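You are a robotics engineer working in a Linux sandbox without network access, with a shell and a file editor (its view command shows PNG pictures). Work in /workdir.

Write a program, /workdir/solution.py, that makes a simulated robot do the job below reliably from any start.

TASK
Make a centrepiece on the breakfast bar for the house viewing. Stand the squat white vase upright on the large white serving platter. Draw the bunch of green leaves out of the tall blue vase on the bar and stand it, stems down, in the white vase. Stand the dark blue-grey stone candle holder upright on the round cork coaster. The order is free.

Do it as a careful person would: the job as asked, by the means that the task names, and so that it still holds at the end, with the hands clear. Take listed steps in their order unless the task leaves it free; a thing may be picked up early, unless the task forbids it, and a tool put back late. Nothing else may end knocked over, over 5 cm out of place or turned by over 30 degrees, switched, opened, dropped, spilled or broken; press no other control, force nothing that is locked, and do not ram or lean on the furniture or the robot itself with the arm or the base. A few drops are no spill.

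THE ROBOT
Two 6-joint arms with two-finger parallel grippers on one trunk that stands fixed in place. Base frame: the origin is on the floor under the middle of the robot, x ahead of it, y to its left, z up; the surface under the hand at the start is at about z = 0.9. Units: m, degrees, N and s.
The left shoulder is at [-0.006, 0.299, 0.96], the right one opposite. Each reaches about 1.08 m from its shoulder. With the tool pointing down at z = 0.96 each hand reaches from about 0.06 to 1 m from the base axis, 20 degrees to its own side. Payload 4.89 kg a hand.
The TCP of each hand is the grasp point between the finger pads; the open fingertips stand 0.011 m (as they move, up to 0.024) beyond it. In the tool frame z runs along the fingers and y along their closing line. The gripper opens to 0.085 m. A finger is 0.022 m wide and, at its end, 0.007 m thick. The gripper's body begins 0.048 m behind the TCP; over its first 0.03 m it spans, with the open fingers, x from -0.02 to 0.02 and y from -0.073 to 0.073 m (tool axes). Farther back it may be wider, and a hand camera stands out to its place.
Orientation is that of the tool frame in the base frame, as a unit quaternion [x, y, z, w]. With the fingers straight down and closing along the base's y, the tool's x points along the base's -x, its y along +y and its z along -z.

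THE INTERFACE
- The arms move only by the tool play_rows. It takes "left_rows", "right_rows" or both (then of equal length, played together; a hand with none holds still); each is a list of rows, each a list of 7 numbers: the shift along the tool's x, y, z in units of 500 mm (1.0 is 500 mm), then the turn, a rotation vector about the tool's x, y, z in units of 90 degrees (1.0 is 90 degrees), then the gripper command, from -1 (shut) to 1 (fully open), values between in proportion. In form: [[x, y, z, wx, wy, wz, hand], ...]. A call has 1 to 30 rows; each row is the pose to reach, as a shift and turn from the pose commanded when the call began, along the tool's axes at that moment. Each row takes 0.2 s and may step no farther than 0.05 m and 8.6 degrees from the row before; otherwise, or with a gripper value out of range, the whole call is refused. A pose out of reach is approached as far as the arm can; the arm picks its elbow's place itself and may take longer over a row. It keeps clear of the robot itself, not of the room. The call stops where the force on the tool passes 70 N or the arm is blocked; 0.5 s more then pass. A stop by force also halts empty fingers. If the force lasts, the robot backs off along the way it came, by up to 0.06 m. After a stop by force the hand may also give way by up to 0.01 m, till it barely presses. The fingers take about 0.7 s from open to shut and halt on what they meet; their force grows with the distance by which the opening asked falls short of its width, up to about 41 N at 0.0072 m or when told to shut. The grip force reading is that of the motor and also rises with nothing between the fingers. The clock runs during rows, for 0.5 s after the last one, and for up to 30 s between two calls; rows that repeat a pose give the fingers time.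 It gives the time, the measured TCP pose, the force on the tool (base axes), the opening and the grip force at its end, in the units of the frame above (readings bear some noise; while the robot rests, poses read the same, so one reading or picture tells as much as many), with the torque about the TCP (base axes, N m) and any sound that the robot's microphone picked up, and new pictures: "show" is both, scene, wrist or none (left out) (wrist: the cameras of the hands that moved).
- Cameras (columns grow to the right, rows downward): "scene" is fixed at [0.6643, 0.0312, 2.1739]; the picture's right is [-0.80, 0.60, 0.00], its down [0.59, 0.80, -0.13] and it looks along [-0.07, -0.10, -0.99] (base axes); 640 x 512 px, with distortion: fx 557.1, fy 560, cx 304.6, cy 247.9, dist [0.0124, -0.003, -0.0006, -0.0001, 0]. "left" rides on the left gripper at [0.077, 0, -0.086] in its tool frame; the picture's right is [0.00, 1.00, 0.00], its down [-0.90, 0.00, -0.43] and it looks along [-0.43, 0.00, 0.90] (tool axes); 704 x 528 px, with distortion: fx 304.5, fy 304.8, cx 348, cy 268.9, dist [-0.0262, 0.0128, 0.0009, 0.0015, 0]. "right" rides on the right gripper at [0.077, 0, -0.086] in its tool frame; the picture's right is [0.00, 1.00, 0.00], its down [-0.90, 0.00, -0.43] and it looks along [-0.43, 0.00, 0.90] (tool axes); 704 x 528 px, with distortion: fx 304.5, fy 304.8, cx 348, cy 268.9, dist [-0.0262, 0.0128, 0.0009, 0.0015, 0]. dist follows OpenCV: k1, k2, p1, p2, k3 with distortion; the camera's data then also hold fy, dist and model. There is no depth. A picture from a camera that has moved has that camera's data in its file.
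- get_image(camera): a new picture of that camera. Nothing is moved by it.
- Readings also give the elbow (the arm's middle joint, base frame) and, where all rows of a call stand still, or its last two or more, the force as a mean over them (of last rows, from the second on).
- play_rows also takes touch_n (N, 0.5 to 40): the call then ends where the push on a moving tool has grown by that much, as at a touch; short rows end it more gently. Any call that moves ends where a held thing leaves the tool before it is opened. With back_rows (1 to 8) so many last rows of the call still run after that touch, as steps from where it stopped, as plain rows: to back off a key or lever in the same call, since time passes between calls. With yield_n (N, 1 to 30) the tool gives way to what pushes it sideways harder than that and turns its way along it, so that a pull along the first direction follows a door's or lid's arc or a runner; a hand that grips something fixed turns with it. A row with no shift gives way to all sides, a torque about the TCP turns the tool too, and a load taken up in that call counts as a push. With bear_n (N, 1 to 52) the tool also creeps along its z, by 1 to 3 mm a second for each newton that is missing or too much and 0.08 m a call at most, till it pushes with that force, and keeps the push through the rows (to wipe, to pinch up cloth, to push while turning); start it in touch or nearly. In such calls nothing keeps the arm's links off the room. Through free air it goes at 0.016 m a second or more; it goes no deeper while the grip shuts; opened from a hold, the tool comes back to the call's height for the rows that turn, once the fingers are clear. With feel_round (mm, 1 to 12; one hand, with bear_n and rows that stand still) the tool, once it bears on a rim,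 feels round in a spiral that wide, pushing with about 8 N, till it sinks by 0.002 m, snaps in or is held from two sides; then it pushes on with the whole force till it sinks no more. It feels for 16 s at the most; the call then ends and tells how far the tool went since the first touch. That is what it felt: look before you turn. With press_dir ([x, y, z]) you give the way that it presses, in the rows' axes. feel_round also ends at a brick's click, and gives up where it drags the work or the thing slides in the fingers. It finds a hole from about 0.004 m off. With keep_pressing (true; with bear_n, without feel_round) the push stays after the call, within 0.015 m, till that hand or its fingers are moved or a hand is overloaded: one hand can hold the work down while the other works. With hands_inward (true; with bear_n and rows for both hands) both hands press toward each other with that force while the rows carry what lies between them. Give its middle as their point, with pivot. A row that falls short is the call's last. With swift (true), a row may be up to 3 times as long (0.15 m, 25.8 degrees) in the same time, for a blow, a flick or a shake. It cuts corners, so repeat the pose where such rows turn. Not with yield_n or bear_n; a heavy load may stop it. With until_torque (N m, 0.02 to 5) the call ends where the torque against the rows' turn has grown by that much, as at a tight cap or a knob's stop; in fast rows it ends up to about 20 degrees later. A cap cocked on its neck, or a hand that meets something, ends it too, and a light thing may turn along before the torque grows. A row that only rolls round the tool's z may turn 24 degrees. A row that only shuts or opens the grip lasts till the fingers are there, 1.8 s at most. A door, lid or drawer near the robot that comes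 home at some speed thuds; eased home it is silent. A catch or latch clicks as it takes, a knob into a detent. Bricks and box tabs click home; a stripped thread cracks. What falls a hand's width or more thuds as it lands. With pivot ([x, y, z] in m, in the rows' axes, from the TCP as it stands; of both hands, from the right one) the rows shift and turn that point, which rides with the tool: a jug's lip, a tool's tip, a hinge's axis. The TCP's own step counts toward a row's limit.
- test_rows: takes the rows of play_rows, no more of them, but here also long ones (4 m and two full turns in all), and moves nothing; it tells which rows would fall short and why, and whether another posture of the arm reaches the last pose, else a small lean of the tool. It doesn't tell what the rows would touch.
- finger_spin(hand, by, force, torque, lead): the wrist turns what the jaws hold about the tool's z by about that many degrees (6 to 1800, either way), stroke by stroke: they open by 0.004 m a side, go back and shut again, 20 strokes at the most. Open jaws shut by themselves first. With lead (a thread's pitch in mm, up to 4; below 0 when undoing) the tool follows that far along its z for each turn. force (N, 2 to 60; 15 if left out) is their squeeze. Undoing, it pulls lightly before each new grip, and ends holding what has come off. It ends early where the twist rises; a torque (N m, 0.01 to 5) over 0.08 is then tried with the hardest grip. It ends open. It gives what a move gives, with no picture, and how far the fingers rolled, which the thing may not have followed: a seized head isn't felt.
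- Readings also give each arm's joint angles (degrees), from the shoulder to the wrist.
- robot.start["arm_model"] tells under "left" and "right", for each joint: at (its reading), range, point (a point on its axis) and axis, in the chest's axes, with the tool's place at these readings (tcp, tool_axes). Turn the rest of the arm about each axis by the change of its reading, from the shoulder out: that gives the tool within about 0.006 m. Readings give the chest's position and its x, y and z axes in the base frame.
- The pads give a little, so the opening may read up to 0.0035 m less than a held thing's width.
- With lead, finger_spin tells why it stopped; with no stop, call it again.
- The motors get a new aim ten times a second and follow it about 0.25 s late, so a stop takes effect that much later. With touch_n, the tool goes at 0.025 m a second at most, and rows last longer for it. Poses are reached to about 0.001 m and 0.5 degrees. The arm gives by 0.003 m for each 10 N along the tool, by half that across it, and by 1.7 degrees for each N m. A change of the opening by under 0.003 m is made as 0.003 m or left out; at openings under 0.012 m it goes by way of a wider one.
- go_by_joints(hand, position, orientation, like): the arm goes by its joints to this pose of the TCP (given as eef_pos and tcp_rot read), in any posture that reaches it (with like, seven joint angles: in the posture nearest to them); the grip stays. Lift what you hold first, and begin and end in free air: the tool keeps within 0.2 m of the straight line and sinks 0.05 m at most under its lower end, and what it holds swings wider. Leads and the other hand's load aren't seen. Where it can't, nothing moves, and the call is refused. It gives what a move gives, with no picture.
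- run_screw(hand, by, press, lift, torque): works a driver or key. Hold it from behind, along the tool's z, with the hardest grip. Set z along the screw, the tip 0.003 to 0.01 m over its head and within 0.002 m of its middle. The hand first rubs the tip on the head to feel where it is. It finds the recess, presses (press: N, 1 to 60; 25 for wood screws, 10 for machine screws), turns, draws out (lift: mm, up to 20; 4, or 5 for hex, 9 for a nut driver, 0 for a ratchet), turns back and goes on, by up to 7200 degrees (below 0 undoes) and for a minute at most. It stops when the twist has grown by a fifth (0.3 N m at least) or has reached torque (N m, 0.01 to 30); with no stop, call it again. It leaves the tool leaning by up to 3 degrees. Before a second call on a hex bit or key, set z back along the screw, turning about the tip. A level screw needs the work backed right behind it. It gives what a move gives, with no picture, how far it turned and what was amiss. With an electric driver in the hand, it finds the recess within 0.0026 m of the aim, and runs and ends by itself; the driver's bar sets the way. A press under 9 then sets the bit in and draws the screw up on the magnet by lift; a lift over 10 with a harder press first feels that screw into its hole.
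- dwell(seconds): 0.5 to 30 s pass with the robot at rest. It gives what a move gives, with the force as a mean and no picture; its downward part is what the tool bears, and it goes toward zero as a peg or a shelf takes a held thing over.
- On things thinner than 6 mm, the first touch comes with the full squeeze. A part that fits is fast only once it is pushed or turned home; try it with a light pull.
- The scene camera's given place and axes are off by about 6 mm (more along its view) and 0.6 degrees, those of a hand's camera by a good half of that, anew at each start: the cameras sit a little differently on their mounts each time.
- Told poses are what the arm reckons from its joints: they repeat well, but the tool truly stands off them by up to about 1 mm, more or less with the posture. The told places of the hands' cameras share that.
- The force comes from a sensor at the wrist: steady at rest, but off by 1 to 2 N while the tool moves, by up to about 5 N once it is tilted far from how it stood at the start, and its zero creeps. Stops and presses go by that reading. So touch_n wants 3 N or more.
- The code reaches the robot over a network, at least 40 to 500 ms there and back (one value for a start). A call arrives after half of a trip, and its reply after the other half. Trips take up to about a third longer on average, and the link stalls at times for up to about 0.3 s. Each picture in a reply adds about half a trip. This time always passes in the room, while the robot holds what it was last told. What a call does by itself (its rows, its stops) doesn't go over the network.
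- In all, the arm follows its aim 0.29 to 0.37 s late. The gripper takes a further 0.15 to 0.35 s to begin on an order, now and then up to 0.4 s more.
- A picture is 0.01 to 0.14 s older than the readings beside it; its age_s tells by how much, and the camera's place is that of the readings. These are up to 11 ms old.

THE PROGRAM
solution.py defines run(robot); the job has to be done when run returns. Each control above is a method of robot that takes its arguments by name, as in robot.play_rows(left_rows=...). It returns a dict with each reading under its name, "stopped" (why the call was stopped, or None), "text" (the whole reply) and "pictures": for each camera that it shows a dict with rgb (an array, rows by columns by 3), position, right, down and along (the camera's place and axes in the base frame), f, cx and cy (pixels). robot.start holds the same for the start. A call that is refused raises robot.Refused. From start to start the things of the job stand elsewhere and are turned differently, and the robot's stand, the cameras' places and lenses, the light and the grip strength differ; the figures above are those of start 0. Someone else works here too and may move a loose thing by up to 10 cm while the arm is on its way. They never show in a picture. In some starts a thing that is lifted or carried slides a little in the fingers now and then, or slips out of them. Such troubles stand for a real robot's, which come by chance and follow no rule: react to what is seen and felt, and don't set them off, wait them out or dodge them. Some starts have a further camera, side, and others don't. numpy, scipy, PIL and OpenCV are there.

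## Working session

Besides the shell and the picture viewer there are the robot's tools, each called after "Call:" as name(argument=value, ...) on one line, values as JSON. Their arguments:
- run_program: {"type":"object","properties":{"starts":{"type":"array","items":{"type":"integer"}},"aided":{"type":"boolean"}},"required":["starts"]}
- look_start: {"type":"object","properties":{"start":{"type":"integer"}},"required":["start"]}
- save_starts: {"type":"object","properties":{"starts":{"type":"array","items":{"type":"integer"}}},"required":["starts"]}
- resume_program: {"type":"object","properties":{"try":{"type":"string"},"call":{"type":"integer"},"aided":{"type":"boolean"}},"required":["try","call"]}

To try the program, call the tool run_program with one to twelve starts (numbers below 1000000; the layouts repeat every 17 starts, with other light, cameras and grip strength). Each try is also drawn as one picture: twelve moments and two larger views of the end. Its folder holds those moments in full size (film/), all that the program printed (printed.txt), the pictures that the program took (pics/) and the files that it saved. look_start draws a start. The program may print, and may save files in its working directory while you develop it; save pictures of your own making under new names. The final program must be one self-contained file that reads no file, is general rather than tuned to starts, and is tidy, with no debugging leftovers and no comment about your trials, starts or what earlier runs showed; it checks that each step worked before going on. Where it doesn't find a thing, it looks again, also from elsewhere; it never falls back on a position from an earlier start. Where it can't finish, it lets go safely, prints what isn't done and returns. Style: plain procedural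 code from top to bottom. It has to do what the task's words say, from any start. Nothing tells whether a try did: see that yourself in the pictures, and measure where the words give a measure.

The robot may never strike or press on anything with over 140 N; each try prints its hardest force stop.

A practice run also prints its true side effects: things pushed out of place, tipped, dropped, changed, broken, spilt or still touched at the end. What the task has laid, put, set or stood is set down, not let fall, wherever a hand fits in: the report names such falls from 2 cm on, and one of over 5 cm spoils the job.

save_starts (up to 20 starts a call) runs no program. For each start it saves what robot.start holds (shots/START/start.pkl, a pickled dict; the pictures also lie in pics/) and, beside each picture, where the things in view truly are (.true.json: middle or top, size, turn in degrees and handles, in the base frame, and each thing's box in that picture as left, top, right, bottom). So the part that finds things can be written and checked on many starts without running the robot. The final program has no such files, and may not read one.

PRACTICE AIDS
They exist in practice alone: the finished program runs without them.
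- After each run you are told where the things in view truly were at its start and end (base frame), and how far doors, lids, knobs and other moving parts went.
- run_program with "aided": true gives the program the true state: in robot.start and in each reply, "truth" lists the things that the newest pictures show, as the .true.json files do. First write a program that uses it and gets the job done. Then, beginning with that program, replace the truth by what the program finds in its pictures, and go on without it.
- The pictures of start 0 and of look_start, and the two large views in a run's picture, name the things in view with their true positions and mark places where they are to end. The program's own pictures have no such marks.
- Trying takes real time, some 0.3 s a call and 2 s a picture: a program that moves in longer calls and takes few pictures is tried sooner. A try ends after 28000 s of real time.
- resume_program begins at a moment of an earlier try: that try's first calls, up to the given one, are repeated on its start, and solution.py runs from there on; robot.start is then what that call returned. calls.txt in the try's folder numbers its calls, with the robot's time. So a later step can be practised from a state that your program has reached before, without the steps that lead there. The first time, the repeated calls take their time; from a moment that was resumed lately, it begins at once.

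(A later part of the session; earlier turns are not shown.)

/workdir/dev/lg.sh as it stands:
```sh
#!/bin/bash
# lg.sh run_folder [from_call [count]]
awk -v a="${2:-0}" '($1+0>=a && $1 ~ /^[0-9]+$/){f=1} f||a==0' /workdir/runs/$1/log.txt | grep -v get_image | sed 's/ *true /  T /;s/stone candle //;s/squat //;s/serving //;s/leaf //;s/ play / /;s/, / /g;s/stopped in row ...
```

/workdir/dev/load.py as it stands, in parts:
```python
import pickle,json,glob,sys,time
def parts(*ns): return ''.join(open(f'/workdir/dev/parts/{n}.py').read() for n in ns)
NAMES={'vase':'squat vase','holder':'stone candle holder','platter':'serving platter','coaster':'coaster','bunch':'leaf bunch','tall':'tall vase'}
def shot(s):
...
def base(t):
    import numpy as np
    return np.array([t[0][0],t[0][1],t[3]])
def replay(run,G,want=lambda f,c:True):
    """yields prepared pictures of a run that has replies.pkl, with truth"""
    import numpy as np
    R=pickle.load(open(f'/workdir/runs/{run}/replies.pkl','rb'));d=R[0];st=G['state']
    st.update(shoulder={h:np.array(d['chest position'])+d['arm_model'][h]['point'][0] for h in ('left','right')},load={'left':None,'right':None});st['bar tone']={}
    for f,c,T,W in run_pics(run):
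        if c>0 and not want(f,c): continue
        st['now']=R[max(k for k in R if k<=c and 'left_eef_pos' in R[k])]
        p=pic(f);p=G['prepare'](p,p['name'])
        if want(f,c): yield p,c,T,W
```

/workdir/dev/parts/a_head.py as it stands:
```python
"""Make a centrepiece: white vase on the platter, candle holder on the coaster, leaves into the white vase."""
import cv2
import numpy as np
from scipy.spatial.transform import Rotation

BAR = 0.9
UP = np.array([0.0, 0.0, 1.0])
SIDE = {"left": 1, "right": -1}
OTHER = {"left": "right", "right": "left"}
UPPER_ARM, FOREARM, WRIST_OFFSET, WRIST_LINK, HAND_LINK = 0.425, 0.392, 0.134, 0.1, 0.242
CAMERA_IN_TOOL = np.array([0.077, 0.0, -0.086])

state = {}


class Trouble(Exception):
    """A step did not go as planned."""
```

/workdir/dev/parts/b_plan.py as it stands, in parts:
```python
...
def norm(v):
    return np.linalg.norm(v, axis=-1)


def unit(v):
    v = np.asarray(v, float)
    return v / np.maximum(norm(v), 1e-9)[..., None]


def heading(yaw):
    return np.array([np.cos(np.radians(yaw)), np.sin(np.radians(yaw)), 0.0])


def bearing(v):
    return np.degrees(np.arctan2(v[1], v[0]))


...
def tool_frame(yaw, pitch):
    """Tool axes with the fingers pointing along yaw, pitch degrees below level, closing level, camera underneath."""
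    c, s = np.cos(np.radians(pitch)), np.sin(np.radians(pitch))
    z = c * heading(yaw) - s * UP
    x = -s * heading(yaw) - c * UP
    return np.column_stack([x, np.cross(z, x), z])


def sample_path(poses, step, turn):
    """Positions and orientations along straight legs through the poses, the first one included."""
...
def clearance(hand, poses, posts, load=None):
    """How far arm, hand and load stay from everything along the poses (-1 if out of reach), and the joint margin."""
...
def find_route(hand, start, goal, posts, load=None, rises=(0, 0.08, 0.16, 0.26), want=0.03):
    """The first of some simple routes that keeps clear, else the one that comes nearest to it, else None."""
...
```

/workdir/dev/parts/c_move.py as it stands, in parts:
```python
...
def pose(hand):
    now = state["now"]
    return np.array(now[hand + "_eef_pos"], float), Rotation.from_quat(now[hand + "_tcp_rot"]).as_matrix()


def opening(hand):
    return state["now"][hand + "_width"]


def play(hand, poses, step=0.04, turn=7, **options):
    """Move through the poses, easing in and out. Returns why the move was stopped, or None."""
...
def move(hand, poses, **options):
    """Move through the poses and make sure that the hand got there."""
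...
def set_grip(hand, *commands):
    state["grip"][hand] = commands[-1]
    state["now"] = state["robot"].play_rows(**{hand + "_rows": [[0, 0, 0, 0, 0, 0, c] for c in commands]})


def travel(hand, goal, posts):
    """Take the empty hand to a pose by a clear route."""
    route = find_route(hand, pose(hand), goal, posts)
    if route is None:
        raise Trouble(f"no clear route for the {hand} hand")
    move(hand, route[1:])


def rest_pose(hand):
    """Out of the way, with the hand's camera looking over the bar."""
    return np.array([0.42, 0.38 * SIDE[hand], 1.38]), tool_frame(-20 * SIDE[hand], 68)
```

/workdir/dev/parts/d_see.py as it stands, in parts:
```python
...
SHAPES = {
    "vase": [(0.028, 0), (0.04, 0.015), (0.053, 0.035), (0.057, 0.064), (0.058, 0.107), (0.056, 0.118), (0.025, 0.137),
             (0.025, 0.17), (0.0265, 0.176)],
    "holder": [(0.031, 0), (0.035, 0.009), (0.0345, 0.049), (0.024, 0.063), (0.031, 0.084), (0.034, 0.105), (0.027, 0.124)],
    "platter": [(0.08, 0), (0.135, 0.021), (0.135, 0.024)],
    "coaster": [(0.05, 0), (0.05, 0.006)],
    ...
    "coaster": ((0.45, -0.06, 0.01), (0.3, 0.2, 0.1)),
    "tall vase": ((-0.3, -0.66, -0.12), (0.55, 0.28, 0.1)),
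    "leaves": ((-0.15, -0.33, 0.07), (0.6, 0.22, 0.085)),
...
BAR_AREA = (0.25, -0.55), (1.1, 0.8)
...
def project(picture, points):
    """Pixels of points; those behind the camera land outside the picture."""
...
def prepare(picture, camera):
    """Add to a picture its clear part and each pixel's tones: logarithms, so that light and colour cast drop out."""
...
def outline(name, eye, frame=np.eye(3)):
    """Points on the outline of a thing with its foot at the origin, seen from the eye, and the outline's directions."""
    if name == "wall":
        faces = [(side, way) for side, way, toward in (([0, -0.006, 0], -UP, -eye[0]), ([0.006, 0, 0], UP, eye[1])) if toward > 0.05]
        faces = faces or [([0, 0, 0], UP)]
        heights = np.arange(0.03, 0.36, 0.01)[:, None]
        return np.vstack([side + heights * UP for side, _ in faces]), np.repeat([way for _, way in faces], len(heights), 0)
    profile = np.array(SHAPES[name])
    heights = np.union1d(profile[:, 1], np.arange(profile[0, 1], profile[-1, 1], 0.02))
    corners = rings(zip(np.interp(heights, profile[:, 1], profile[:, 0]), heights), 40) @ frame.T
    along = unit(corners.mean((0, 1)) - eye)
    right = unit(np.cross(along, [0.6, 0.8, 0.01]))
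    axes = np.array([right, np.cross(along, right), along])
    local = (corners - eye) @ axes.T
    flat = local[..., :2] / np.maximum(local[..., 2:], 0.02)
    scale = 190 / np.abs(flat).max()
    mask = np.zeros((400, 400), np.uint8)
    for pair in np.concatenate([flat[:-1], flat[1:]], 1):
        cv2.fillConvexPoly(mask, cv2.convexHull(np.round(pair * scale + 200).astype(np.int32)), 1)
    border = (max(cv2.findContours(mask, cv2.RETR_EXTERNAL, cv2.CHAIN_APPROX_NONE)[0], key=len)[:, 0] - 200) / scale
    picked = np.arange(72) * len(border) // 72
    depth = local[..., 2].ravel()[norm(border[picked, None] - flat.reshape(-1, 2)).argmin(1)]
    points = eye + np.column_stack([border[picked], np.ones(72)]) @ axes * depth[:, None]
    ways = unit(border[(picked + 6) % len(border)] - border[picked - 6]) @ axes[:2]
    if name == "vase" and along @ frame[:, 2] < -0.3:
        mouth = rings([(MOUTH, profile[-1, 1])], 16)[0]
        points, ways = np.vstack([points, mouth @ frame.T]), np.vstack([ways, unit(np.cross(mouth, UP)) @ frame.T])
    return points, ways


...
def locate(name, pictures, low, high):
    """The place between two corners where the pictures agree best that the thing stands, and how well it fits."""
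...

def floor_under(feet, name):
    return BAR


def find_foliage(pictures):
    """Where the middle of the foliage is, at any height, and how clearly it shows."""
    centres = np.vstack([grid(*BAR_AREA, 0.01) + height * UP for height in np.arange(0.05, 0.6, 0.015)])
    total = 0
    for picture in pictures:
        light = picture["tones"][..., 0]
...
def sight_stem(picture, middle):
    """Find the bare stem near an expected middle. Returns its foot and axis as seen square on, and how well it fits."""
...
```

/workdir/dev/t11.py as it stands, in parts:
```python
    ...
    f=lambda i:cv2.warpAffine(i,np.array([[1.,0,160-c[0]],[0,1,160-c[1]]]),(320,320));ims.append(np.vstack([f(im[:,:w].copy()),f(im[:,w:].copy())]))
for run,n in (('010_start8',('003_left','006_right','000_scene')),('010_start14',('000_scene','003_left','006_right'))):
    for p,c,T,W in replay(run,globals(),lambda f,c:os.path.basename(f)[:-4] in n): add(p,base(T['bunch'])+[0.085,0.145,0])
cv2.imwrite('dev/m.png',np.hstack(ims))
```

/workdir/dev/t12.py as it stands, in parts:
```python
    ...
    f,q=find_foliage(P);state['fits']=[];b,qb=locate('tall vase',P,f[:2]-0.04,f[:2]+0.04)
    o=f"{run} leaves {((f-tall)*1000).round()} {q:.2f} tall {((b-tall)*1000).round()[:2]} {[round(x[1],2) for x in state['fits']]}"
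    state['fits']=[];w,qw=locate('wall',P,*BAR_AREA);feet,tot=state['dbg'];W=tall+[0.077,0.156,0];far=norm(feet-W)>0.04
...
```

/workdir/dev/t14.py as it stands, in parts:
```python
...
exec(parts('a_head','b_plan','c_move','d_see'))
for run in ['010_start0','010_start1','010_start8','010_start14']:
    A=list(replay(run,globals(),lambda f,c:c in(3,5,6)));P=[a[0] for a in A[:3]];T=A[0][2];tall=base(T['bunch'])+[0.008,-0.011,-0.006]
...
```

```bash
cd /workdir; cat > dev/t17.py <<'E'
import sys,os; sys.path.insert(0,'/workdir/dev')
from load import *
exec(parts('a_head','b_plan','c_move','d_see').replace('''    if name == "vase" and along''','''    if name == "tall vase":
        low = points[:, 2] < TOP
        points, ways = points[low], ways[low]
    if name == "vase" and along'''))
ims=[]
for TOP,col in ((0.3,COLOURS['tall vase']),(0.215,((-0.4,-0.52,-0.11),(0.7,0.28,0.1))),(0.3,((-0.4,-0.52,-0.11),(0.7,0.28,0.1)))):
  COLOURS['tall vase']=col;print(TOP,col)
  for run in ['010_start0','010_start1','010_start8','010_start14']:
    A=list(replay(run,globals(),lambda f,c:c in(3,5,6)));P=[a[0] for a in A[:3]];T=A[0][2];tall=base(T['bunch'])+[0.008,-0.011,-0.006]
    f,q=find_foliage(P);state['fits']=[];b,qb=locate('tall vase',P,f[:2]-0.04,f[:2]+0.04)
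    print(f"{run} leaves {((f-tall)*1000).round()} {q:.2f} tall {((b-tall)*1000).round()[:2]} {[round(x[1],2) for x in state['fits']]}")
  o=[]
  for run in sorted(glob.glob('runs/012*')):
    run=run[5:];A=list(replay(run,globals(),lambda f,c:c>0 and 'right' in f))
    p,c,T,W=A[0];tall=base(T['bunch'])+[0.008,-0.011,-0.006]
    b,qb=locate('tall vase',[p],tall[:2]-0.1,tall[:2]+0.1);o.append(f"{((b-tall)*1000).round()[:2]}{qb:.2f}")
    if TOP<0.3:
        im=p['rgb'][:,:,::-1].copy();pts,_=outline('tall vase',p['position']-b)
        for u in project(p,b+pts): cv2.circle(im,tuple(u.round().astype(int).tolist()),2,(0,0,255),-1)
        ims.append(cv2.resize(im,None,fx=.5,fy=.5))
  print(' '.join(o))
cv2.imwrite('dev/m.png',np.vstack([np.hstack(ims[:4]),np.hstack(ims[4:8])]))
E
python3 dev/t17.py; dev/lg.sh 012_start0 0 30
```

```text
0.3 ((-0.3, -0.66, -0.12), (0.55, 0.28, 0.1))
010_start0 leaves [ -8.   1. 275.] 2.10 tall [-7.  2.] [np.float64(0.04), np.float64(-0.14), np.float64(-0.22)]
010_start1 leaves [-18.   1. 290.] 2.18 tall [-1. -1.] [np.float64(0.02), np.float64(-0.12), np.float64(-0.27)]
010_start8 leaves [  2.   1. 275.] 2.15 tall [ 10. -10.] [np.float64(-0.01), np.float64(-0.14), np.float64(-0.2)]
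010_start14 leaves [ -8.  -9. 290.] 2.09 tall [-11.  -3.] [np.float64(0.08), np.float64(-0.12), np.float64(-0.25)]
[-104. -105.]0.00 [-108. -105.]0.00 [69. 48.]0.02 [-8. -1.]0.03 [53. 53.]0.01 [-17.   9.]-0.03 [3. 4.]-0.01 [-100. -102.]0.00 [-1. -4.]-0.01 [-92.  28.]0.01 [-11.   4.]-0.05 [-11. -11.]-0.01
0.215 ((-0.4, -0.52, -0.11), (0.7, 0.28, 0.1))
010_start0 leaves [ -8.   1. 275.] 2.10 tall [4. 0.] [np.float64(0.3), np.float64(0.25), np.float64(0.04)]
010_start1 leaves [-18.   1. 290.] 2.18 tall [4. 1.] [np.float64(0.31), np.float64(0.27), np.float64(-0.17)]
010_start8 leaves [  2.   1. 275.] 2.15 tall [-0. -4.] [np.float64(0.16), np.float64(0.23), np.float64(0.08)]
010_start14 leaves [ -8.  -9. 290.] 2.09 tall [ 2. -4.] [np.float64(0.32), np.float64(0.26), np.float64(-0.16)]
[-104.   36.]0.01 [ 44. -31.]-0.01 [54. 38.]0.04 [ 79. -22.]0.00 [-58.  31.]0.03 [ 43. -25.]0.00 [-3.  7.]0.00 [ 81. -31.]-0.02 [-64.  26.]0.07 [ 77. -22.]0.01 [ 81. -28.]-0.01 [-72. -70.]0.02
0.3 ((-0.4, -0.52, -0.11), (0.7, 0.28, 0.1))
010_start0 leaves [ -8.   1. 275.] 2.10 tall [-9.  9.] [np.float64(0.14), np.float64(0.02), np.float64(-0.15)]
010_start1 leaves [-18.   1. 290.] 2.18 tall [ 0. -0.] [np.float64(0.17), np.float64(0.04), np.float64(-0.24)]
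010_start8 leaves [  2.   1. 275.] 2.15 tall [-5.  2.] [np.float64(0.03), np.float64(0.04), np.float64(-0.12)]
010_start14 leaves [ -8.  -9. 290.] 2.09 tall [-12.   6.] [np.float64(0.16), np.float64(0.06), np.float64(-0.23)]
[-18.  10.]0.11 [-10.   5.]0.09 [20. -1.]0.08 [-9. -1.]0.12 [30. -7.]0.04 [-12.  11.]0.10 [3. 4.]0.09 [-6.  9.]0.05 [-2. -4.]0.09 [-8.  6.]0.09 [-11.   4.]0.03 [-10. -11.]0.07
  T holder [0.684 -0.322 0.962] -68.0 0 0.9
  T coaster [0.418 0.405 0.903] -119.0 0 0.9
  T vase [0.924 -0.093 0.988] 112.0 0 0.9
  T platter [0.677 -0.057 0.912] -94.0 0 0.9
  T bunch [0.75 -0.37 1.092] -90.0 1 0.906
  T tealight [0.56 0.24 0.908] -90.0 0 0.9
2 3.3 left 10 [0.4395 0.3805 1.3802] F [1.3 0.7 -0.3] w 0.0851 0.1   
3 7.2 right 15 [0.5896 -0.3562 1.1398] F [0.1 -0.7 -4.1] w 0.0851 0.1   
  T tall vase [0.758 -0.381 1.013] -90.0 0 0.9
4 9.2 right 5 [0.6687 -0.3699 1.1406] F [-0.1 -0.4 -3.9] w 0.0851 0.2   
5 13.1 right 5 [0.7318 -0.3819 1.1405] F [-1.1 -1.5 -3.8] w 0.0851 0.1  touch STOP touch
  T bunch [0.758 -0.372 1.093] -102.0 3 0.904
7 16.1 right 3 [0.7317 -0.3808 1.1396] F [-0.3 0.7 -3.7] w 0.0603 36.3   STOP the held thing left the tool
  T bunch [0.762 -0.376 1.104] -103.0 1 0.919
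  T tall vase [0.759 -0.382 1.013] -91.0 0 0.9
8 17.2 right 1 [0.7316 -0.3809 1.1395] F [0.3 0.8 -3.8] w 0.0603 36.2   
10 19.6 right 5 [0.7317 -0.3818 1.1908] F [-0.3 -1.0 -5.7] w 0.0596 34.2 wrist  
  T bunch [0.762 -0.378 1.155] -103.0 1 0.969
  T tall vase [0.759 -0.381 1.013] -91.0 0 0.9
11 26.0 right 27 [0.6325 -0.2821 1.4002] F [-0.2 -0.6 -4.6] w 0.0596 34.1   
  T bunch [0.662 -0.278 1.365] -104.0 2 1.177
12 dwell 36.8 [0.4 0.6 0.0] [-0.1 -0.7 -4.6]
RES yaw -10 off -0.005 z 1.14 p 0 short 0.026 [ 8 -2  1] y-12 t3 | w 0.0603 f 36.2 [12 -7 13] y-13 t1 | w 0.0596 w 0.0596 [11 -8 13] y-14 t2
cpu 0.710418101
```

View /workdir/dev/m.png

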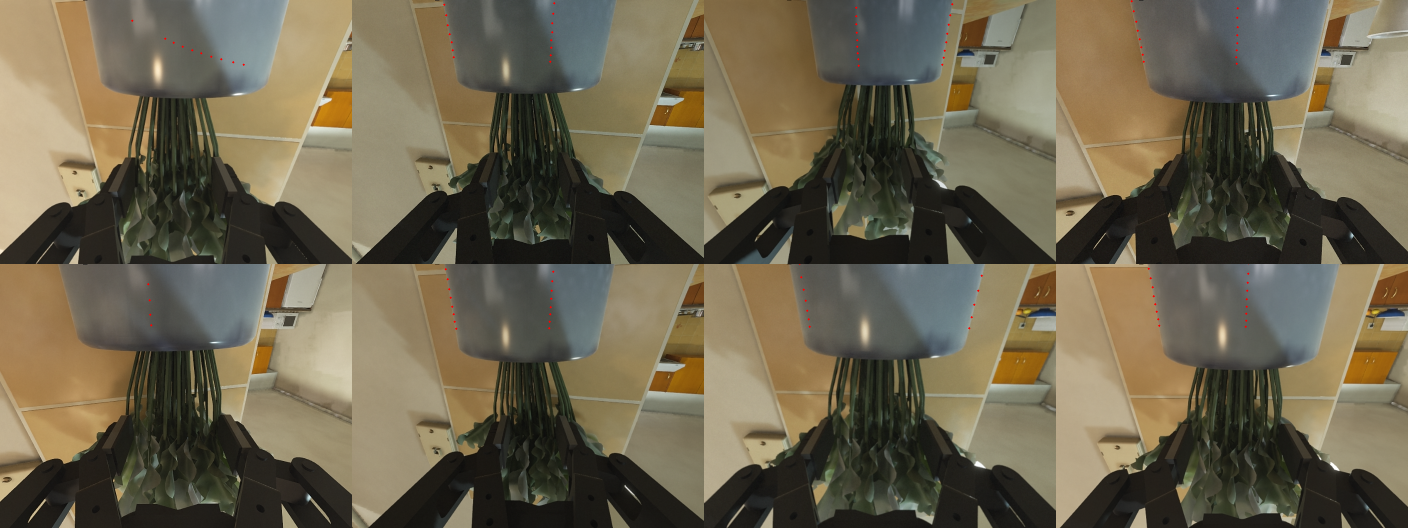

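```bash
cd /workdir; python3 - <<'E'
import re
p='dev/parts/d_see.py';s=open(p).read()
s=s.replace('''"tall vase": ((-0.3, -0.66, -0.12), (0.55, 0.28, 0.1))''','''"tall vase": ((-0.4, -0.52, -0.11), (0.7, 0.28, 0.1))''')
s=s.replace('''    if name == "vase" and along''','''    if name == "tall vase" and eye[2] > profile[-1, 1]:
        below_leaves = points[:, 2] < profile[-1, 1] - 0.011
        points, ways = points[below_leaves], ways[below_leaves]
    if name == "vase" and along''')
a=s.index('    if name == "wall":');b=s.index('    profile = np.array(SHAPES[name])')
s=s[:a]+s[b:]
s=s.replace('''def floor_under(feet, name):
    return BAR
''','''def floor_under(feet, name):
    """The height at which a thing would stand at these places."""
    floor = np.full(feet.shape[:-1], BAR)
    if name in TARGET:
        for mat in TARGET.values():
            if mat in state["at"]:
                floor[norm((feet - state["at"][mat])[..., :2]) < SHAPES[mat][-1][0] + 0.01] = BAR + MAT_HEIGHT
    return floor
''')
open(p,'w').write(s)
p='dev/parts/a_head.py';s=open(p).read()
s=s.replace('''CAMERA_IN_TOOL = np.array([0.077, 0.0, -0.086])
''','''CAMERA_IN_TOOL = np.array([0.077, 0.0, -0.086])
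TARGET = {"holder": "coaster", "vase": "platter"}
MAT_HEIGHT = 0.0055
''')
open(p,'w').write(s)
p='dev/parts/c_move.py';s=open(p).read()
s=s[:s.index('def rest_pose')].rstrip()+'\n'
open(p,'w').write(s)
E
cat > dev/parts/e_job.py <<'E'


# ---------------------------------------------------------------- keeping track of the things

# Upright cylinders (radius, bottom, top) that cover each thing.
POSTS = {
    "vase": [(0.059, 0, 0.118), (0.028, 0, 0.176)],
    "holder": [(0.038, 0, 0.124)],
    "platter": [(0.135, 0, 0.024)],
    "coaster": [(0.05, 0, 0.006)],
    "tall vase": [(0.05, 0, 0.226)],
    "bunch": [(0.03, 0.1, 0.22), (0.07, 0.22, 0.245), (0.098, 0.245, 0.372)],
}
CAMERA_POLE = (-0.1, 0, 0.03, 0, 3)
# Lookouts for both hands as (x, y to the hand's own side, z, yaw to that side, pitch).
LOOKOUTS = [(0.42, 0.38, 1.38, -20, 68), (0.38, 0.24, 1.36, 0, 86), (0.42, 0.3, 1.42, -10, 52)]
SURE = 0.22
ON_TARGET = {"holder": 0.016, "vase": 0.04}


def posts(*skip):
    return np.array([CAMERA_POLE] + [(x, y, radius, z + bottom, z + top) for name, (x, y, z) in state["at"].items()
                                     if name not in skip for radius, bottom, top in POSTS[name]])


def look(*cameras):
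    return [prepare(state["robot"].get_image(camera=camera)["pictures"][camera], camera) for camera in cameras]


def lookout(hand, number=0):
    x, y, z, yaw, pitch = LOOKOUTS[number]
    return np.array([x, y * SIDE[hand], z]), tool_frame(yaw * SIDE[hand], pitch)


def locate_near(name, pictures, place, reach):
    return locate(name, pictures, place[:2] - reach, place[:2] + reach)


def off_target(name):
    return norm((state["at"][name] - state["at"][TARGET[name]])[:2])


def survey():
    """Find all things anew, from further lookouts as long as one is missing."""
    at, pictures, found = state["at"], [], set()
    for number in range(len(LOOKOUTS)):
        for hand in SIDE:
            travel(hand, lookout(hand, number), posts())
        pictures += look("scene", "left", "right")
        foliage, clearness = find_foliage(pictures)
        for name in ("platter", "coaster", "vase", "holder", "tall vase"):
            if name in found:
                continue
            if name == "tall vase":
                place, quality = locate_near(name, pictures, at.get(name, foliage), 0.04)
            else:
                place, quality = locate(name, pictures, *BAR_AREA)
            if quality > SURE:
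                at[name] = place
                found.add(name)
        if len(found) == 5:
            break
    else:
        raise Trouble("not found standing on the bar: " + ", ".join(sorted(set(POSTS) - found - {"bunch"})))
    state.setdefault("wall seen", at["tall vase"][:2] + [0.077, 0.156])
    state["wall corner"] = state["wall seen"]
    state["bunch in"] = None
    at["bunch"] = foliage - 0.28 * UP
    for name in ("tall vase", "vase"):
        if norm((foliage - at[name])[:2]) < 0.09 and foliage[2] > BAR + 0.2:
            state["bunch in"] = name
    if state["bunch in"] == "tall vase":
        at["bunch"] = at["tall vase"] + 0.006 * UP


def check_place(name, pictures, tolerance):
    """Measure a thing's place again. If it has moved, the step has to be planned anew."""
    place, quality = locate_near(name, pictures, state["at"][name], 0.13)
    if quality < SURE / 2:
        raise Trouble(f"the {name} is not to be seen where it was")
    shift = norm((place - state["at"][name])[:2])
    state["at"][name] = place
    if shift > tolerance:
        raise Trouble(f"the {name} has moved by {shift:.3f} m")
    return place


# ---------------------------------------------------------------- standing the vase and the holder on their targets

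GRIP_HEIGHT = {"vase": 0.16, "holder": 0.097}
GRIP_WIDTH = {"vase": (0.045, 0.062), "holder": (0.057, 0.078)}
# Balls (height, radius) that cover a carried thing.
BALLS = {"vase": [(0.055, 0.055), (0.07, 0.059), (0.15, 0.029)], "holder": [(0.035, 0.038), (0.09, 0.036)]}
CARRY_HEIGHT = 0.043


def back(where, distance):
    return where[0] - distance * where[1][:, 2], where[1]


def raised(where, height):
    return where[0] + height * UP, where[1]


def merit(gap, margin):
    return min(gap, 0.04) / 0.01 + min(margin, 30) / 10


def turn_between(yaw, other):
    return abs((yaw - other + 180) % 360 - 180)


def lifting(name, grasp):
    """Just off the bar, then back and up to the height for carrying."""
    place = grasp[0] - 0.05 * unit(grasp[1][:, 2] * [1, 1, 0])
    return [raised(grasp, 0.012), (np.append(place[:2], BAR + CARRY_HEIGHT + GRIP_HEIGHT[name]), grasp[1])]


def load_balls(name, frame):
    return np.array([[*((height - GRIP_HEIGHT[name]) * UP @ frame), radius] for height, radius in BALLS[name]])


def grasps(hand, name, pitch):
    """The clear ways to take the thing, as (merit, yaw, pose)."""
    ways = []
    for yaw in range(-120, 121, 10):
        grasp = state["at"][name] + GRIP_HEIGHT[name] * UP, tool_frame(yaw, pitch)
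        gap, margin = clearance(hand, [back(grasp, 0.12), grasp] + lifting(name, grasp), posts(name))
        if gap > 0.004:
            ways.append((merit(gap, margin), yaw, grasp))
    return ways


def hovers(hand, name, pitch):
    """The clear ways to hold the thing over its target and leave it there, as (merit, yaw, pose)."""
    ways = []
    for yaw in range(-100, 101, 10):
        hover = state["at"][TARGET[name]] + (CARRY_HEIGHT + GRIP_HEIGHT[name]) * UP, tool_frame(yaw, pitch)
        down = raised(hover, MAT_HEIGHT - CARRY_HEIGHT)
        gap, margin = clearance(hand, [hover, down, back(down, 0.12)], posts(name, TARGET[name]))
        if gap > 0.004:
            ways.append((merit(gap, margin), yaw, hover))
    return ways


def carry_route(hand, name, start, hover):
    return find_route(hand, start, hover, posts(name, *TARGET.values()), load_balls(name, hover[1]), rises=(0,))


def plan_carry(name):
    """The best way to bring the thing to its target, as (merit of the tighter end, hand, pitch, grasp, hover), or None."""
    options = []
    for hand in SIDE:
        for pitch in (30, 37, 45, 55):
            ends = hovers(hand, name, pitch)
            for merit0, yaw0, grasp in grasps(hand, name, pitch):
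                for merit1, yaw1, hover in ends:
                    least = min(merit0, merit1)
                    total = least + 0.3 * (merit0 + merit1) - turn_between(yaw0, yaw1) / 100 - abs(pitch - 45) / 30
                    options.append((total, least, hand, pitch, grasp, hover))
    options.sort(key=lambda option: -option[0])
    for _, least, hand, pitch, grasp, hover in options[:40:4]:
        if carry_route(hand, name, lifting(name, grasp)[-1], hover):
            return least, hand, pitch, grasp, hover
    return None


def pick_up(hand, name, grasp):
    travel(hand, back(grasp, 0.12), posts())
    state["near"] = hand
    for tolerance, distance in ((0.02, 0.06), (0.007, 0)):
        grasp = check_place(name, look(hand), tolerance) + GRIP_HEIGHT[name] * UP, grasp[1]
        move(hand, [back(grasp, distance)], step=0.02)
    state["unloaded"] = state["now"][hand + "_ft_force"][2]
    shut(hand)
    if not GRIP_WIDTH[name][0] < opening(hand) < GRIP_WIDTH[name][1]:
        raise Trouble(f"the fingers did not close on the {name} as they should")
    state["held"] = hand, name
    state["load"][hand] = load_balls(name, grasp[1])
    move(hand, lifting(name, grasp), step=0.015)
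    check_hold(hand, name)


def check_hold(hand, name):
    """The thing has to hang in the fingers with its full weight."""
    look(hand)
    if state["now"][hand + "_ft_force"][2] > state["unloaded"] - 2.5 or opening(hand) < GRIP_WIDTH[name][0]:
        raise Trouble(f"the {name} has slipped")


def bring(hand, name, hover):
    """Carry the thing low over the bar in short legs."""
    route = carry_route(hand, name, pose(hand), hover)
    if route is None:
        raise Trouble(f"no clear route for the {name}")
    for leg in list(zip(*sample_path(route, 0.12, 30)))[1:]:
        move(hand, [leg], step=0.025, turn=5)
        check_hold(hand, name)


def set_down(hand, name):
    """Lower the thing till it stands, and let go."""
    place, frame = pose(hand)
    if not play(hand, [(np.append(place[:2], BAR + GRIP_HEIGHT[name] - 0.012), frame)], step=0.01, touch_n=3):
        print(f"no touch was felt under the {name}")
    let_go(hand)


def let_go(hand):
    set_grip(hand, 1, 1)
    state["held"], state["load"][hand] = None, None


def withdraw():
    """Draw the open hand back from what it stands at."""
    hand, state["near"] = state["near"], None
    if hand:
        move(hand, [back(pose(hand), 0.12)], step=0.025)


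def carry(name, hand, pitch, grasp, hover):
    target = TARGET[name]
    pick_up(hand, name, grasp)
    for _ in range(4):
        bring(hand, name, hover)
        place, quality = locate_near(target, look("scene", "left", "right"), state["at"][target], 0.13)
        shift = place - state["at"][target] if quality > SURE else np.zeros(3)
        state["at"][target] = state["at"][target] + shift
        if norm(shift) < 0.02:
            move(hand, [(hover[0] + shift, hover[1])], step=0.015)
            break
        ends = hovers(hand, name, pitch)
        if not ends:
            raise Trouble(f"the {target} has moved out of reach")
        hover = max(ends, key=lambda end: end[0] - turn_between(end[1], bearing(hover[1][:, 2])) / 100)[2]
    set_down(hand, name)
    withdraw()
    look(hand)


# ---------------------------------------------------------------- moving the bunch

BUNCH_GRIP = 0.24
BUNCH_YAWS = (4, 0, 7, 38)
# Where the foot of the bunch hangs, and balls that cover the bunch, in the tool frame.
BUNCH_FOOT = np.array([0.228, 0.0, 0.005])
BUNCH_BALLS = np.array([[0.2, 0, 0.01, 0.025], [0.14, 0, 0.02, 0.025], [0.06, 0, 0.03, 0.04], [-0.055, 0, 0.03, 0.1]])
VASE_HEIGHT = SHAPES["vase"][-1][1]


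def draw_bunch(yaw):
    """Pinch the bunch just over the rim of the tall vase and lift it out."""
    hand, frame = "right", tool_frame(yaw, 0)
    grasp = state["at"]["tall vase"] + BUNCH_GRIP * UP, frame
    travel(hand, back(grasp, 0.19), posts())
    grasp = check_place("tall vase", look("scene", "left", "right"), 0.02) + BUNCH_GRIP * UP, frame
    if clearance(hand, [back(grasp, 0.19), back(grasp, 0.015)], posts("bunch", "tall vase"))[0] < 0:
        raise Trouble("the way to the bunch is not clear")
    state["near"] = hand
    move(hand, [back(grasp, 0.09)], step=0.025)
    play(hand, [grasp], step=0.015, touch_n=3)
    shut(hand)
    if not 0.052 < opening(hand) < 0.08:
        raise Trouble("the fingers did not close round the whole bunch")
    state["held"], state["near"] = (hand, "bunch"), None
    state["bunch width"] = opening(hand)
    grasp = pose(hand)
    move(hand, [raised(grasp, 0.05), raised(back(grasp, 0.005), 0.15), raised(back(grasp, 0.02), 0.27)], step=0.02)
    state["load"][hand] = BUNCH_BALLS
    del state["at"]["bunch"]
    look(hand)


def side_views(hand, mouth):
    """Two poses from which the other hand's camera sees the mouth and the stem, the second one across the holding hand."""
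    views = []
    for yaw in range(-170, 40, 10):
        frame = tool_frame(yaw, 35)
        view = mouth + 0.12 * UP - 0.28 * heading(yaw) - frame @ CAMERA_IN_TOOL, frame
        gap, margin = clearance(OTHER[hand], [view], posts())
        if gap > 0.015:
            views.append((merit(gap, margin), yaw, view))
    across = bearing(pose(hand)[1][:, 2]) - 90
    pairs = [(min(a[0], b[0]) - abs(turn_between(a[1], b[1]) - 70) / 30 - turn_between(b[1], across) / 30, a[2], b[2])
             for a in views for b in views if 40 <= turn_between(a[1], b[1]) <= 110]
    if not pairs:
        raise Trouble("no room to look at the stem from two sides")
    return max(pairs, key=lambda pair: pair[0])[1:]


def crossing(eyes, points):
    """The point nearest to the lines of sight from the eyes through the points."""
    across = [np.eye(3) - np.outer(way, way) for way in unit(np.array(points) - eyes)]
    return np.linalg.solve(sum(across), sum(a @ eye for a, eye in zip(across, eyes)))


def measure_stem(hand):
    """The foot and axis of the held stem and the middle of the vase's mouth, from two sides."""
    eyes, feet, planes, mouths = [], [], [], []
    for view in side_views(hand, state["at"]["vase"] + VASE_HEIGHT * UP):
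        travel(OTHER[hand], view, posts())
        picture, = look(OTHER[hand])
        place, frame = pose(hand)
        foot, axis, quality = sight_stem(picture, place + frame @ state["foot"] + 0.0575 * UP)
        vase, fitness = locate_near("vase", [picture], state["at"]["vase"], 0.13)
        if quality < 0.25 or fitness < SURE / 2:
            raise Trouble("the stem and the vase are not to be seen where they should be")
        eyes.append(picture["position"])
        feet.append(foot)
        planes.append(np.cross(foot - picture["position"], axis))
        mouths.append(vase + VASE_HEIGHT * UP)
    axis = unit(np.cross(*planes))
    return crossing(eyes, feet), axis * np.sign(axis[2]), crossing(eyes, mouths)


def aim_stem(hand, foot, axis, mouth):
    """Poses with the stem as upright as the arm allows: its foot just over the mouth, and on the vase's floor."""
    place, frame = pose(hand)
    twist = np.cross(axis, UP)
    for share in (1, 0.85, 0.7, 0.5, 0.3, 0):
        turn = Rotation.from_rotvec(share * unit(twist) * np.arcsin(norm(twist))).as_matrix()
        over, down = ((mouth + height * turn @ axis + turn @ (place - foot), turn @ frame) for height in (0.025, -0.175))
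        if clearance(hand, [(place, frame), over, down, back(down, 0.12)], posts("vase"))[0] > 0.003:
            return over, down
    raise Trouble("the arm can't lower the bunch into the vase")


def hover_with_bunch(hand):
    """Bring the bunch over the white vase, from the side that leaves the arm the most room."""
    options = []
    for yaw in range(-40, 121, 10):
        frame = tool_frame(yaw, 0)
        hover = state["at"]["vase"] + (VASE_HEIGHT + 0.045) * UP - frame @ BUNCH_FOOT, frame
        down = raised(hover, -0.215)[0], tool_frame(yaw, -12)
        gap, margin = clearance(hand, [hover, down, back(down, 0.12)], posts("vase"))
        if gap > 0.004:
            options.append((merit(gap, margin) - abs(yaw - 20) / 100, hover))
    for _, hover in sorted(options, key=lambda option: -option[0])[:4]:
        route = find_route(hand, pose(hand), raised(hover, 0.03), posts(), BUNCH_BALLS)
        if route:
            move(hand, route[1:] + [hover], step=0.025, turn=5)
            return
    raise Trouble("no clear route for the bunch")


def stand_bunch():
    hand = "right"
    state["foot"] = BUNCH_FOOT
    hover_with_bunch(hand)
    for attempt in range(4):
        foot, axis, mouth = measure_stem(hand)
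        place, frame = pose(hand)
        state["foot"] = (foot - place) @ frame
        over, down = aim_stem(hand, foot, axis, mouth)
        lined_up = norm(over[0] - place) < 0.012
        move(hand, [over], step=0.015, turn=3)
        if lined_up:
            break
    else:
        raise Trouble("the stem does not stay over the mouth")
    look("left")
    for t in (0.25, 0.5, 0.75, 1):
        stopped = play(hand, [(over[0] + t * (down[0] - over[0]), over[1])], step=0.01, touch_n=3)
        look("left")
        if stopped:
            break
    let_go(hand)
    look("left")
    state["near"] = hand
    state["at"]["bunch"] = state["at"]["vase"] + 0.006 * UP
    withdraw()
    look("left")


# ---------------------------------------------------------------- the job

def left_to_do():
    steps = [name for name in TARGET if off_target(name) > ON_TARGET[name]]
    return steps + ["bunch"] * (state["bunch in"] != "vase")


def next_step(steps):
    plans = {name: plan_carry(name) for name in steps if name in TARGET}
    plans = {name: plan for name, plan in plans.items() if plan}
    if plans:
        name = "holder" if "holder" in plans and (plans["holder"][0] > 4 or "vase" not in plans) else "vase"
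        carry(name, *plans[name][1:])
    elif "vase" not in steps and state["bunch in"] == "tall vase":
        state["bunch tries"] += 1
        draw_bunch(BUNCH_YAWS[(state["bunch tries"] - 1) % len(BUNCH_YAWS)])
        stand_bunch()
    else:
        raise Trouble("no way found to go on")


def make_safe():
    """Put down what is held and draw the hand back."""
    if state["held"]:
        hand, name = state["held"]
        if name == "bunch":
            raise SystemError
        set_down(hand, name)
    elif state["near"]:
        let_go(state["near"])
    withdraw()


def run(robot):
    start = robot.start
    state.update({"robot": robot, "now": start, "at": {}, "bar tone": {}, "wall corner": np.array([9.0, -9.0]),
                  "shoulder": {hand: np.add(start["chest position"], start["arm_model"][hand]["point"][0]) for hand in SIDE},
                  "grip": dict.fromkeys(SIDE, 1), "load": dict.fromkeys(SIDE), "held": None, "near": None, "bunch tries": 0})
    for camera in ("scene", "left", "right"):
        prepare(start["pictures"][camera], camera)
    for _ in range(9):
        try:
            survey()
            steps = left_to_do()
            if not steps:
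                print("done")
                return
            next_step(steps)
        except Trouble as trouble:
            print(trouble)
            make_safe()
    print("not done")
E
cat >> dev/parts/c_move.py <<'E'


def shut(hand):
    """Shut the fingers; the second call makes sure that they have come to rest."""
    set_grip(hand, -1, -1)
    set_grip(hand, -1)
E
cat > dev/parts/z_wrap.py <<'E'

import time as _time, pickle as _pickle, traceback as _tb
_LOG=open('log.txt','w')
def log(*a): print(*a,file=_LOG,flush=True)
_KEEP={'squat vase':'vase','stone candle holder':'holder','serving platter':'platter','coaster':'coaster','leaf bunch':'bunch','tall vase':'tall vase','tealight':'tealight'}
_T={}
class _Proxy:
    def __init__(s,r): s.r=r;s.start=r.start;s.Refused=r.Refused;s.n=0;s.t={};s.all={};s.note(r.start)
    def note(s,r):
        s.all[s.n]={k:v for k,v in r.items() if k not in ('pictures',)}
        for t in r.get('truth',[]):
            if 'centre' in t and t['name'] in _KEEP:
                v=(t['centre'],t.get('yaw'),t.get('tilt'));_T[_KEEP[t['name']]]=np.array(t['centre'])
                if s.t.get(t['name'])!=v: s.t[t['name']]=v;log('      true',t['name'],*v,t['foot_top_z'][0])
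    def __getattr__(s,name):
        def f(**k):
            s.n+=1
            try: r=getattr(s.r,name)(**k)
            except Exception as e: log(s.n,name,'EXC',e);raise
            h=k.get('hand') or ('left' if 'left_rows' in k else 'right' if 'right_rows' in k else None)
            if name=='get_image': log(s.n,name,k['camera'])
            elif h and h+'_eef_pos' in r:
                extra=[l for l in r['text'].split('\n') if not l.startswith(('left','right','time','chest'))]
                log(s.n,round(r['time_s'],1),name[:4],h,len(k.get(h+'_rows',[])),r[h+'_eef_pos'],'F',r[h+'_ft_force'],'w',r[h+'_width'],r[h+'_grip_force'],k.get('show',''),'touch' if 'touch_n' in k else '',' '.join(extra)[:100])
            else: log(s.n,name,r.get('time_s'),r.get('left_ft_force'),r.get('right_ft_force'))
            s.note(r)
            return r
        return f
def _mm(v): return (np.array(v)*1000).round().astype(int).tolist()
def _hook(name,say):
    f=globals()[name]
    def g(*a,**k):
        state['fits']=[];r=f(*a,**k)
        try: log('   #',name,say(r,*a))
        except Exception as e: log('   #',name,'?',repr(e))
        return r
    globals()[name]=g
_hook('locate',lambda r,n,P,*a:f"{n} {_mm(r[0])} err {_mm((r[0]-_T[n])[:2]) if n in _T else ''} q {r[1]:.2f} {[round(float(x[1]),2) for x in state['fits']]}")
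_hook('find_foliage',lambda r,*a:f"{_mm(r[0])} {r[1]:.2f}")
_hook('sight_stem',lambda r,*a:f"{_mm(r[0])} {r[1].round(2)} {r[2]:.2f}")
_hook('measure_stem',lambda r,*a:f"foot {_mm(r[0])} axis {r[1].round(3)} mouth {_mm(r[2])} intool {_mm((r[0]-pose(a[0])[0])@pose(a[0])[1])}")
_hook('plan_carry',lambda r,n:f"{n} {r[0]:.1f} {r[1]} p{r[2]} y{bearing(r[3][1][:,2]):.0f} y{bearing(r[4][1][:,2]):.0f}" if r else f'{n} NONE')
_print=print
def print(*a,**k):
    _print(*a,**k)
    if 'file' not in k: _print('   !!',*a,file=_LOG,flush=True)
_run=run
def run(robot):
    p=_Proxy(robot)
    try: _run(p)
    except BaseException:
        log(_tb.format_exc());print('CRASH')
        for c in ('scene','left','right'): p.get_image(camera=c)
    _pickle.dump(p.all,open('replies.pkl','wb'))
    log('cpu',_time.process_time())
E
cat > dev/build.sh <<'E'
#!/bin/bash
cd /workdir/dev/parts; cat a_head.py b_plan.py c_move.py d_see.py e_job.py > ../../solution.py
[ "$1" = final ] || cat z_wrap.py >> ../../solution.py
python3 -m py_compile ../../solution.py && rm -rf ../../__pycache__
E
chmod +x dev/build.sh; dev/build.sh
```

```text
(no output)
```

Call:
run_program(starts=[0,1], aided=true)

```text
start 0: the program ran to its end; ended at 260 s after 158 calls; force stops 0; side effects: none; picture: runs/013_start0/film.png
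truly, at the start (base frame, m): stone candle holder middle [0.684, -0.322, 0.962], turned -68.0 degrees; coaster middle [0.418, 0.405, 0.903], turned -119.0 degrees; squat vase middle [0.924, -0.093, 0.988], turned 112.0 degrees; serving platter middle [0.677, -0.057, 0.912], turned -94.0 degrees; leaf bunch middle [0.75, -0.37, 1.092], turned -90.0 degrees; tealight middle [0.56, 0.24, 0.908], turned -90.0 degrees
truly, at the end (base frame, m): stone candle holder middle [0.422, 0.417, 0.968], turned 29.0 degrees; coaster middle [0.419, 0.405, 0.903], turned -120.0 degrees; squat vase middle [0.924, -0.093, 0.988], turned 112.0 degrees; serving platter middle [0.677, -0.057, 0.912], turned -94.0 degrees; leaf bunch middle [0.75, -0.37, 1.092], turned -90.0 degrees
not found standing on the bar: coaster
not found standing on the bar: coaster
not found standing on the bar: coaster
not found standing on the bar: coaster
not found standing on the bar: coaster
not found standing on the bar: coaster
not found standing on the bar: coaster
not found standing on the bar: coaster
not done

start 1: the program ran to its end; ended at 214 s after 158 calls; force stops 0; side effects: none; picture: runs/013_start1/film.png
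truly, at the start (base frame, m): stone candle holder middle [0.684, -0.272, 0.962], turned -68.0 degrees; coaster middle [0.392, 0.504, 0.903], turned 117.0 degrees; squat vase middle [0.65, -0.015, 0.988], turned -15.0 degrees; serving platter middle [0.377, 0.021, 0.912], turned -65.0 degrees; leaf bunch middle [0.75, -0.32, 1.092], turned -90.0 degrees; white vase top [0.65, -0.015, 0.906], turned -15.0 degrees
truly, at the end (base frame, m): stone candle holder middle [0.391, 0.515, 0.968], turned 25.0 degrees; coaster middle [0.391, 0.503, 0.903], turned 117.0 degrees; squat vase middle [0.65, -0.015, 0.988], turned -15.0 degrees; serving platter middle [0.377, 0.021, 0.912], turned -65.0 degrees; leaf bunch middle [0.75, -0.32, 1.092], turned -90.0 degrees; white vase top [0.65, -0.015, 0.906], turned -15.0 degrees
not found standing on the bar: coaster
not found standing on the bar: coaster
not found standing on the bar: coaster
not found standing on the bar: coaster
not found standing on the bar: coaster
not found standing on the bar: coaster
not found standing on the bar: coaster
not found standing on the bar: coaster
not done
```

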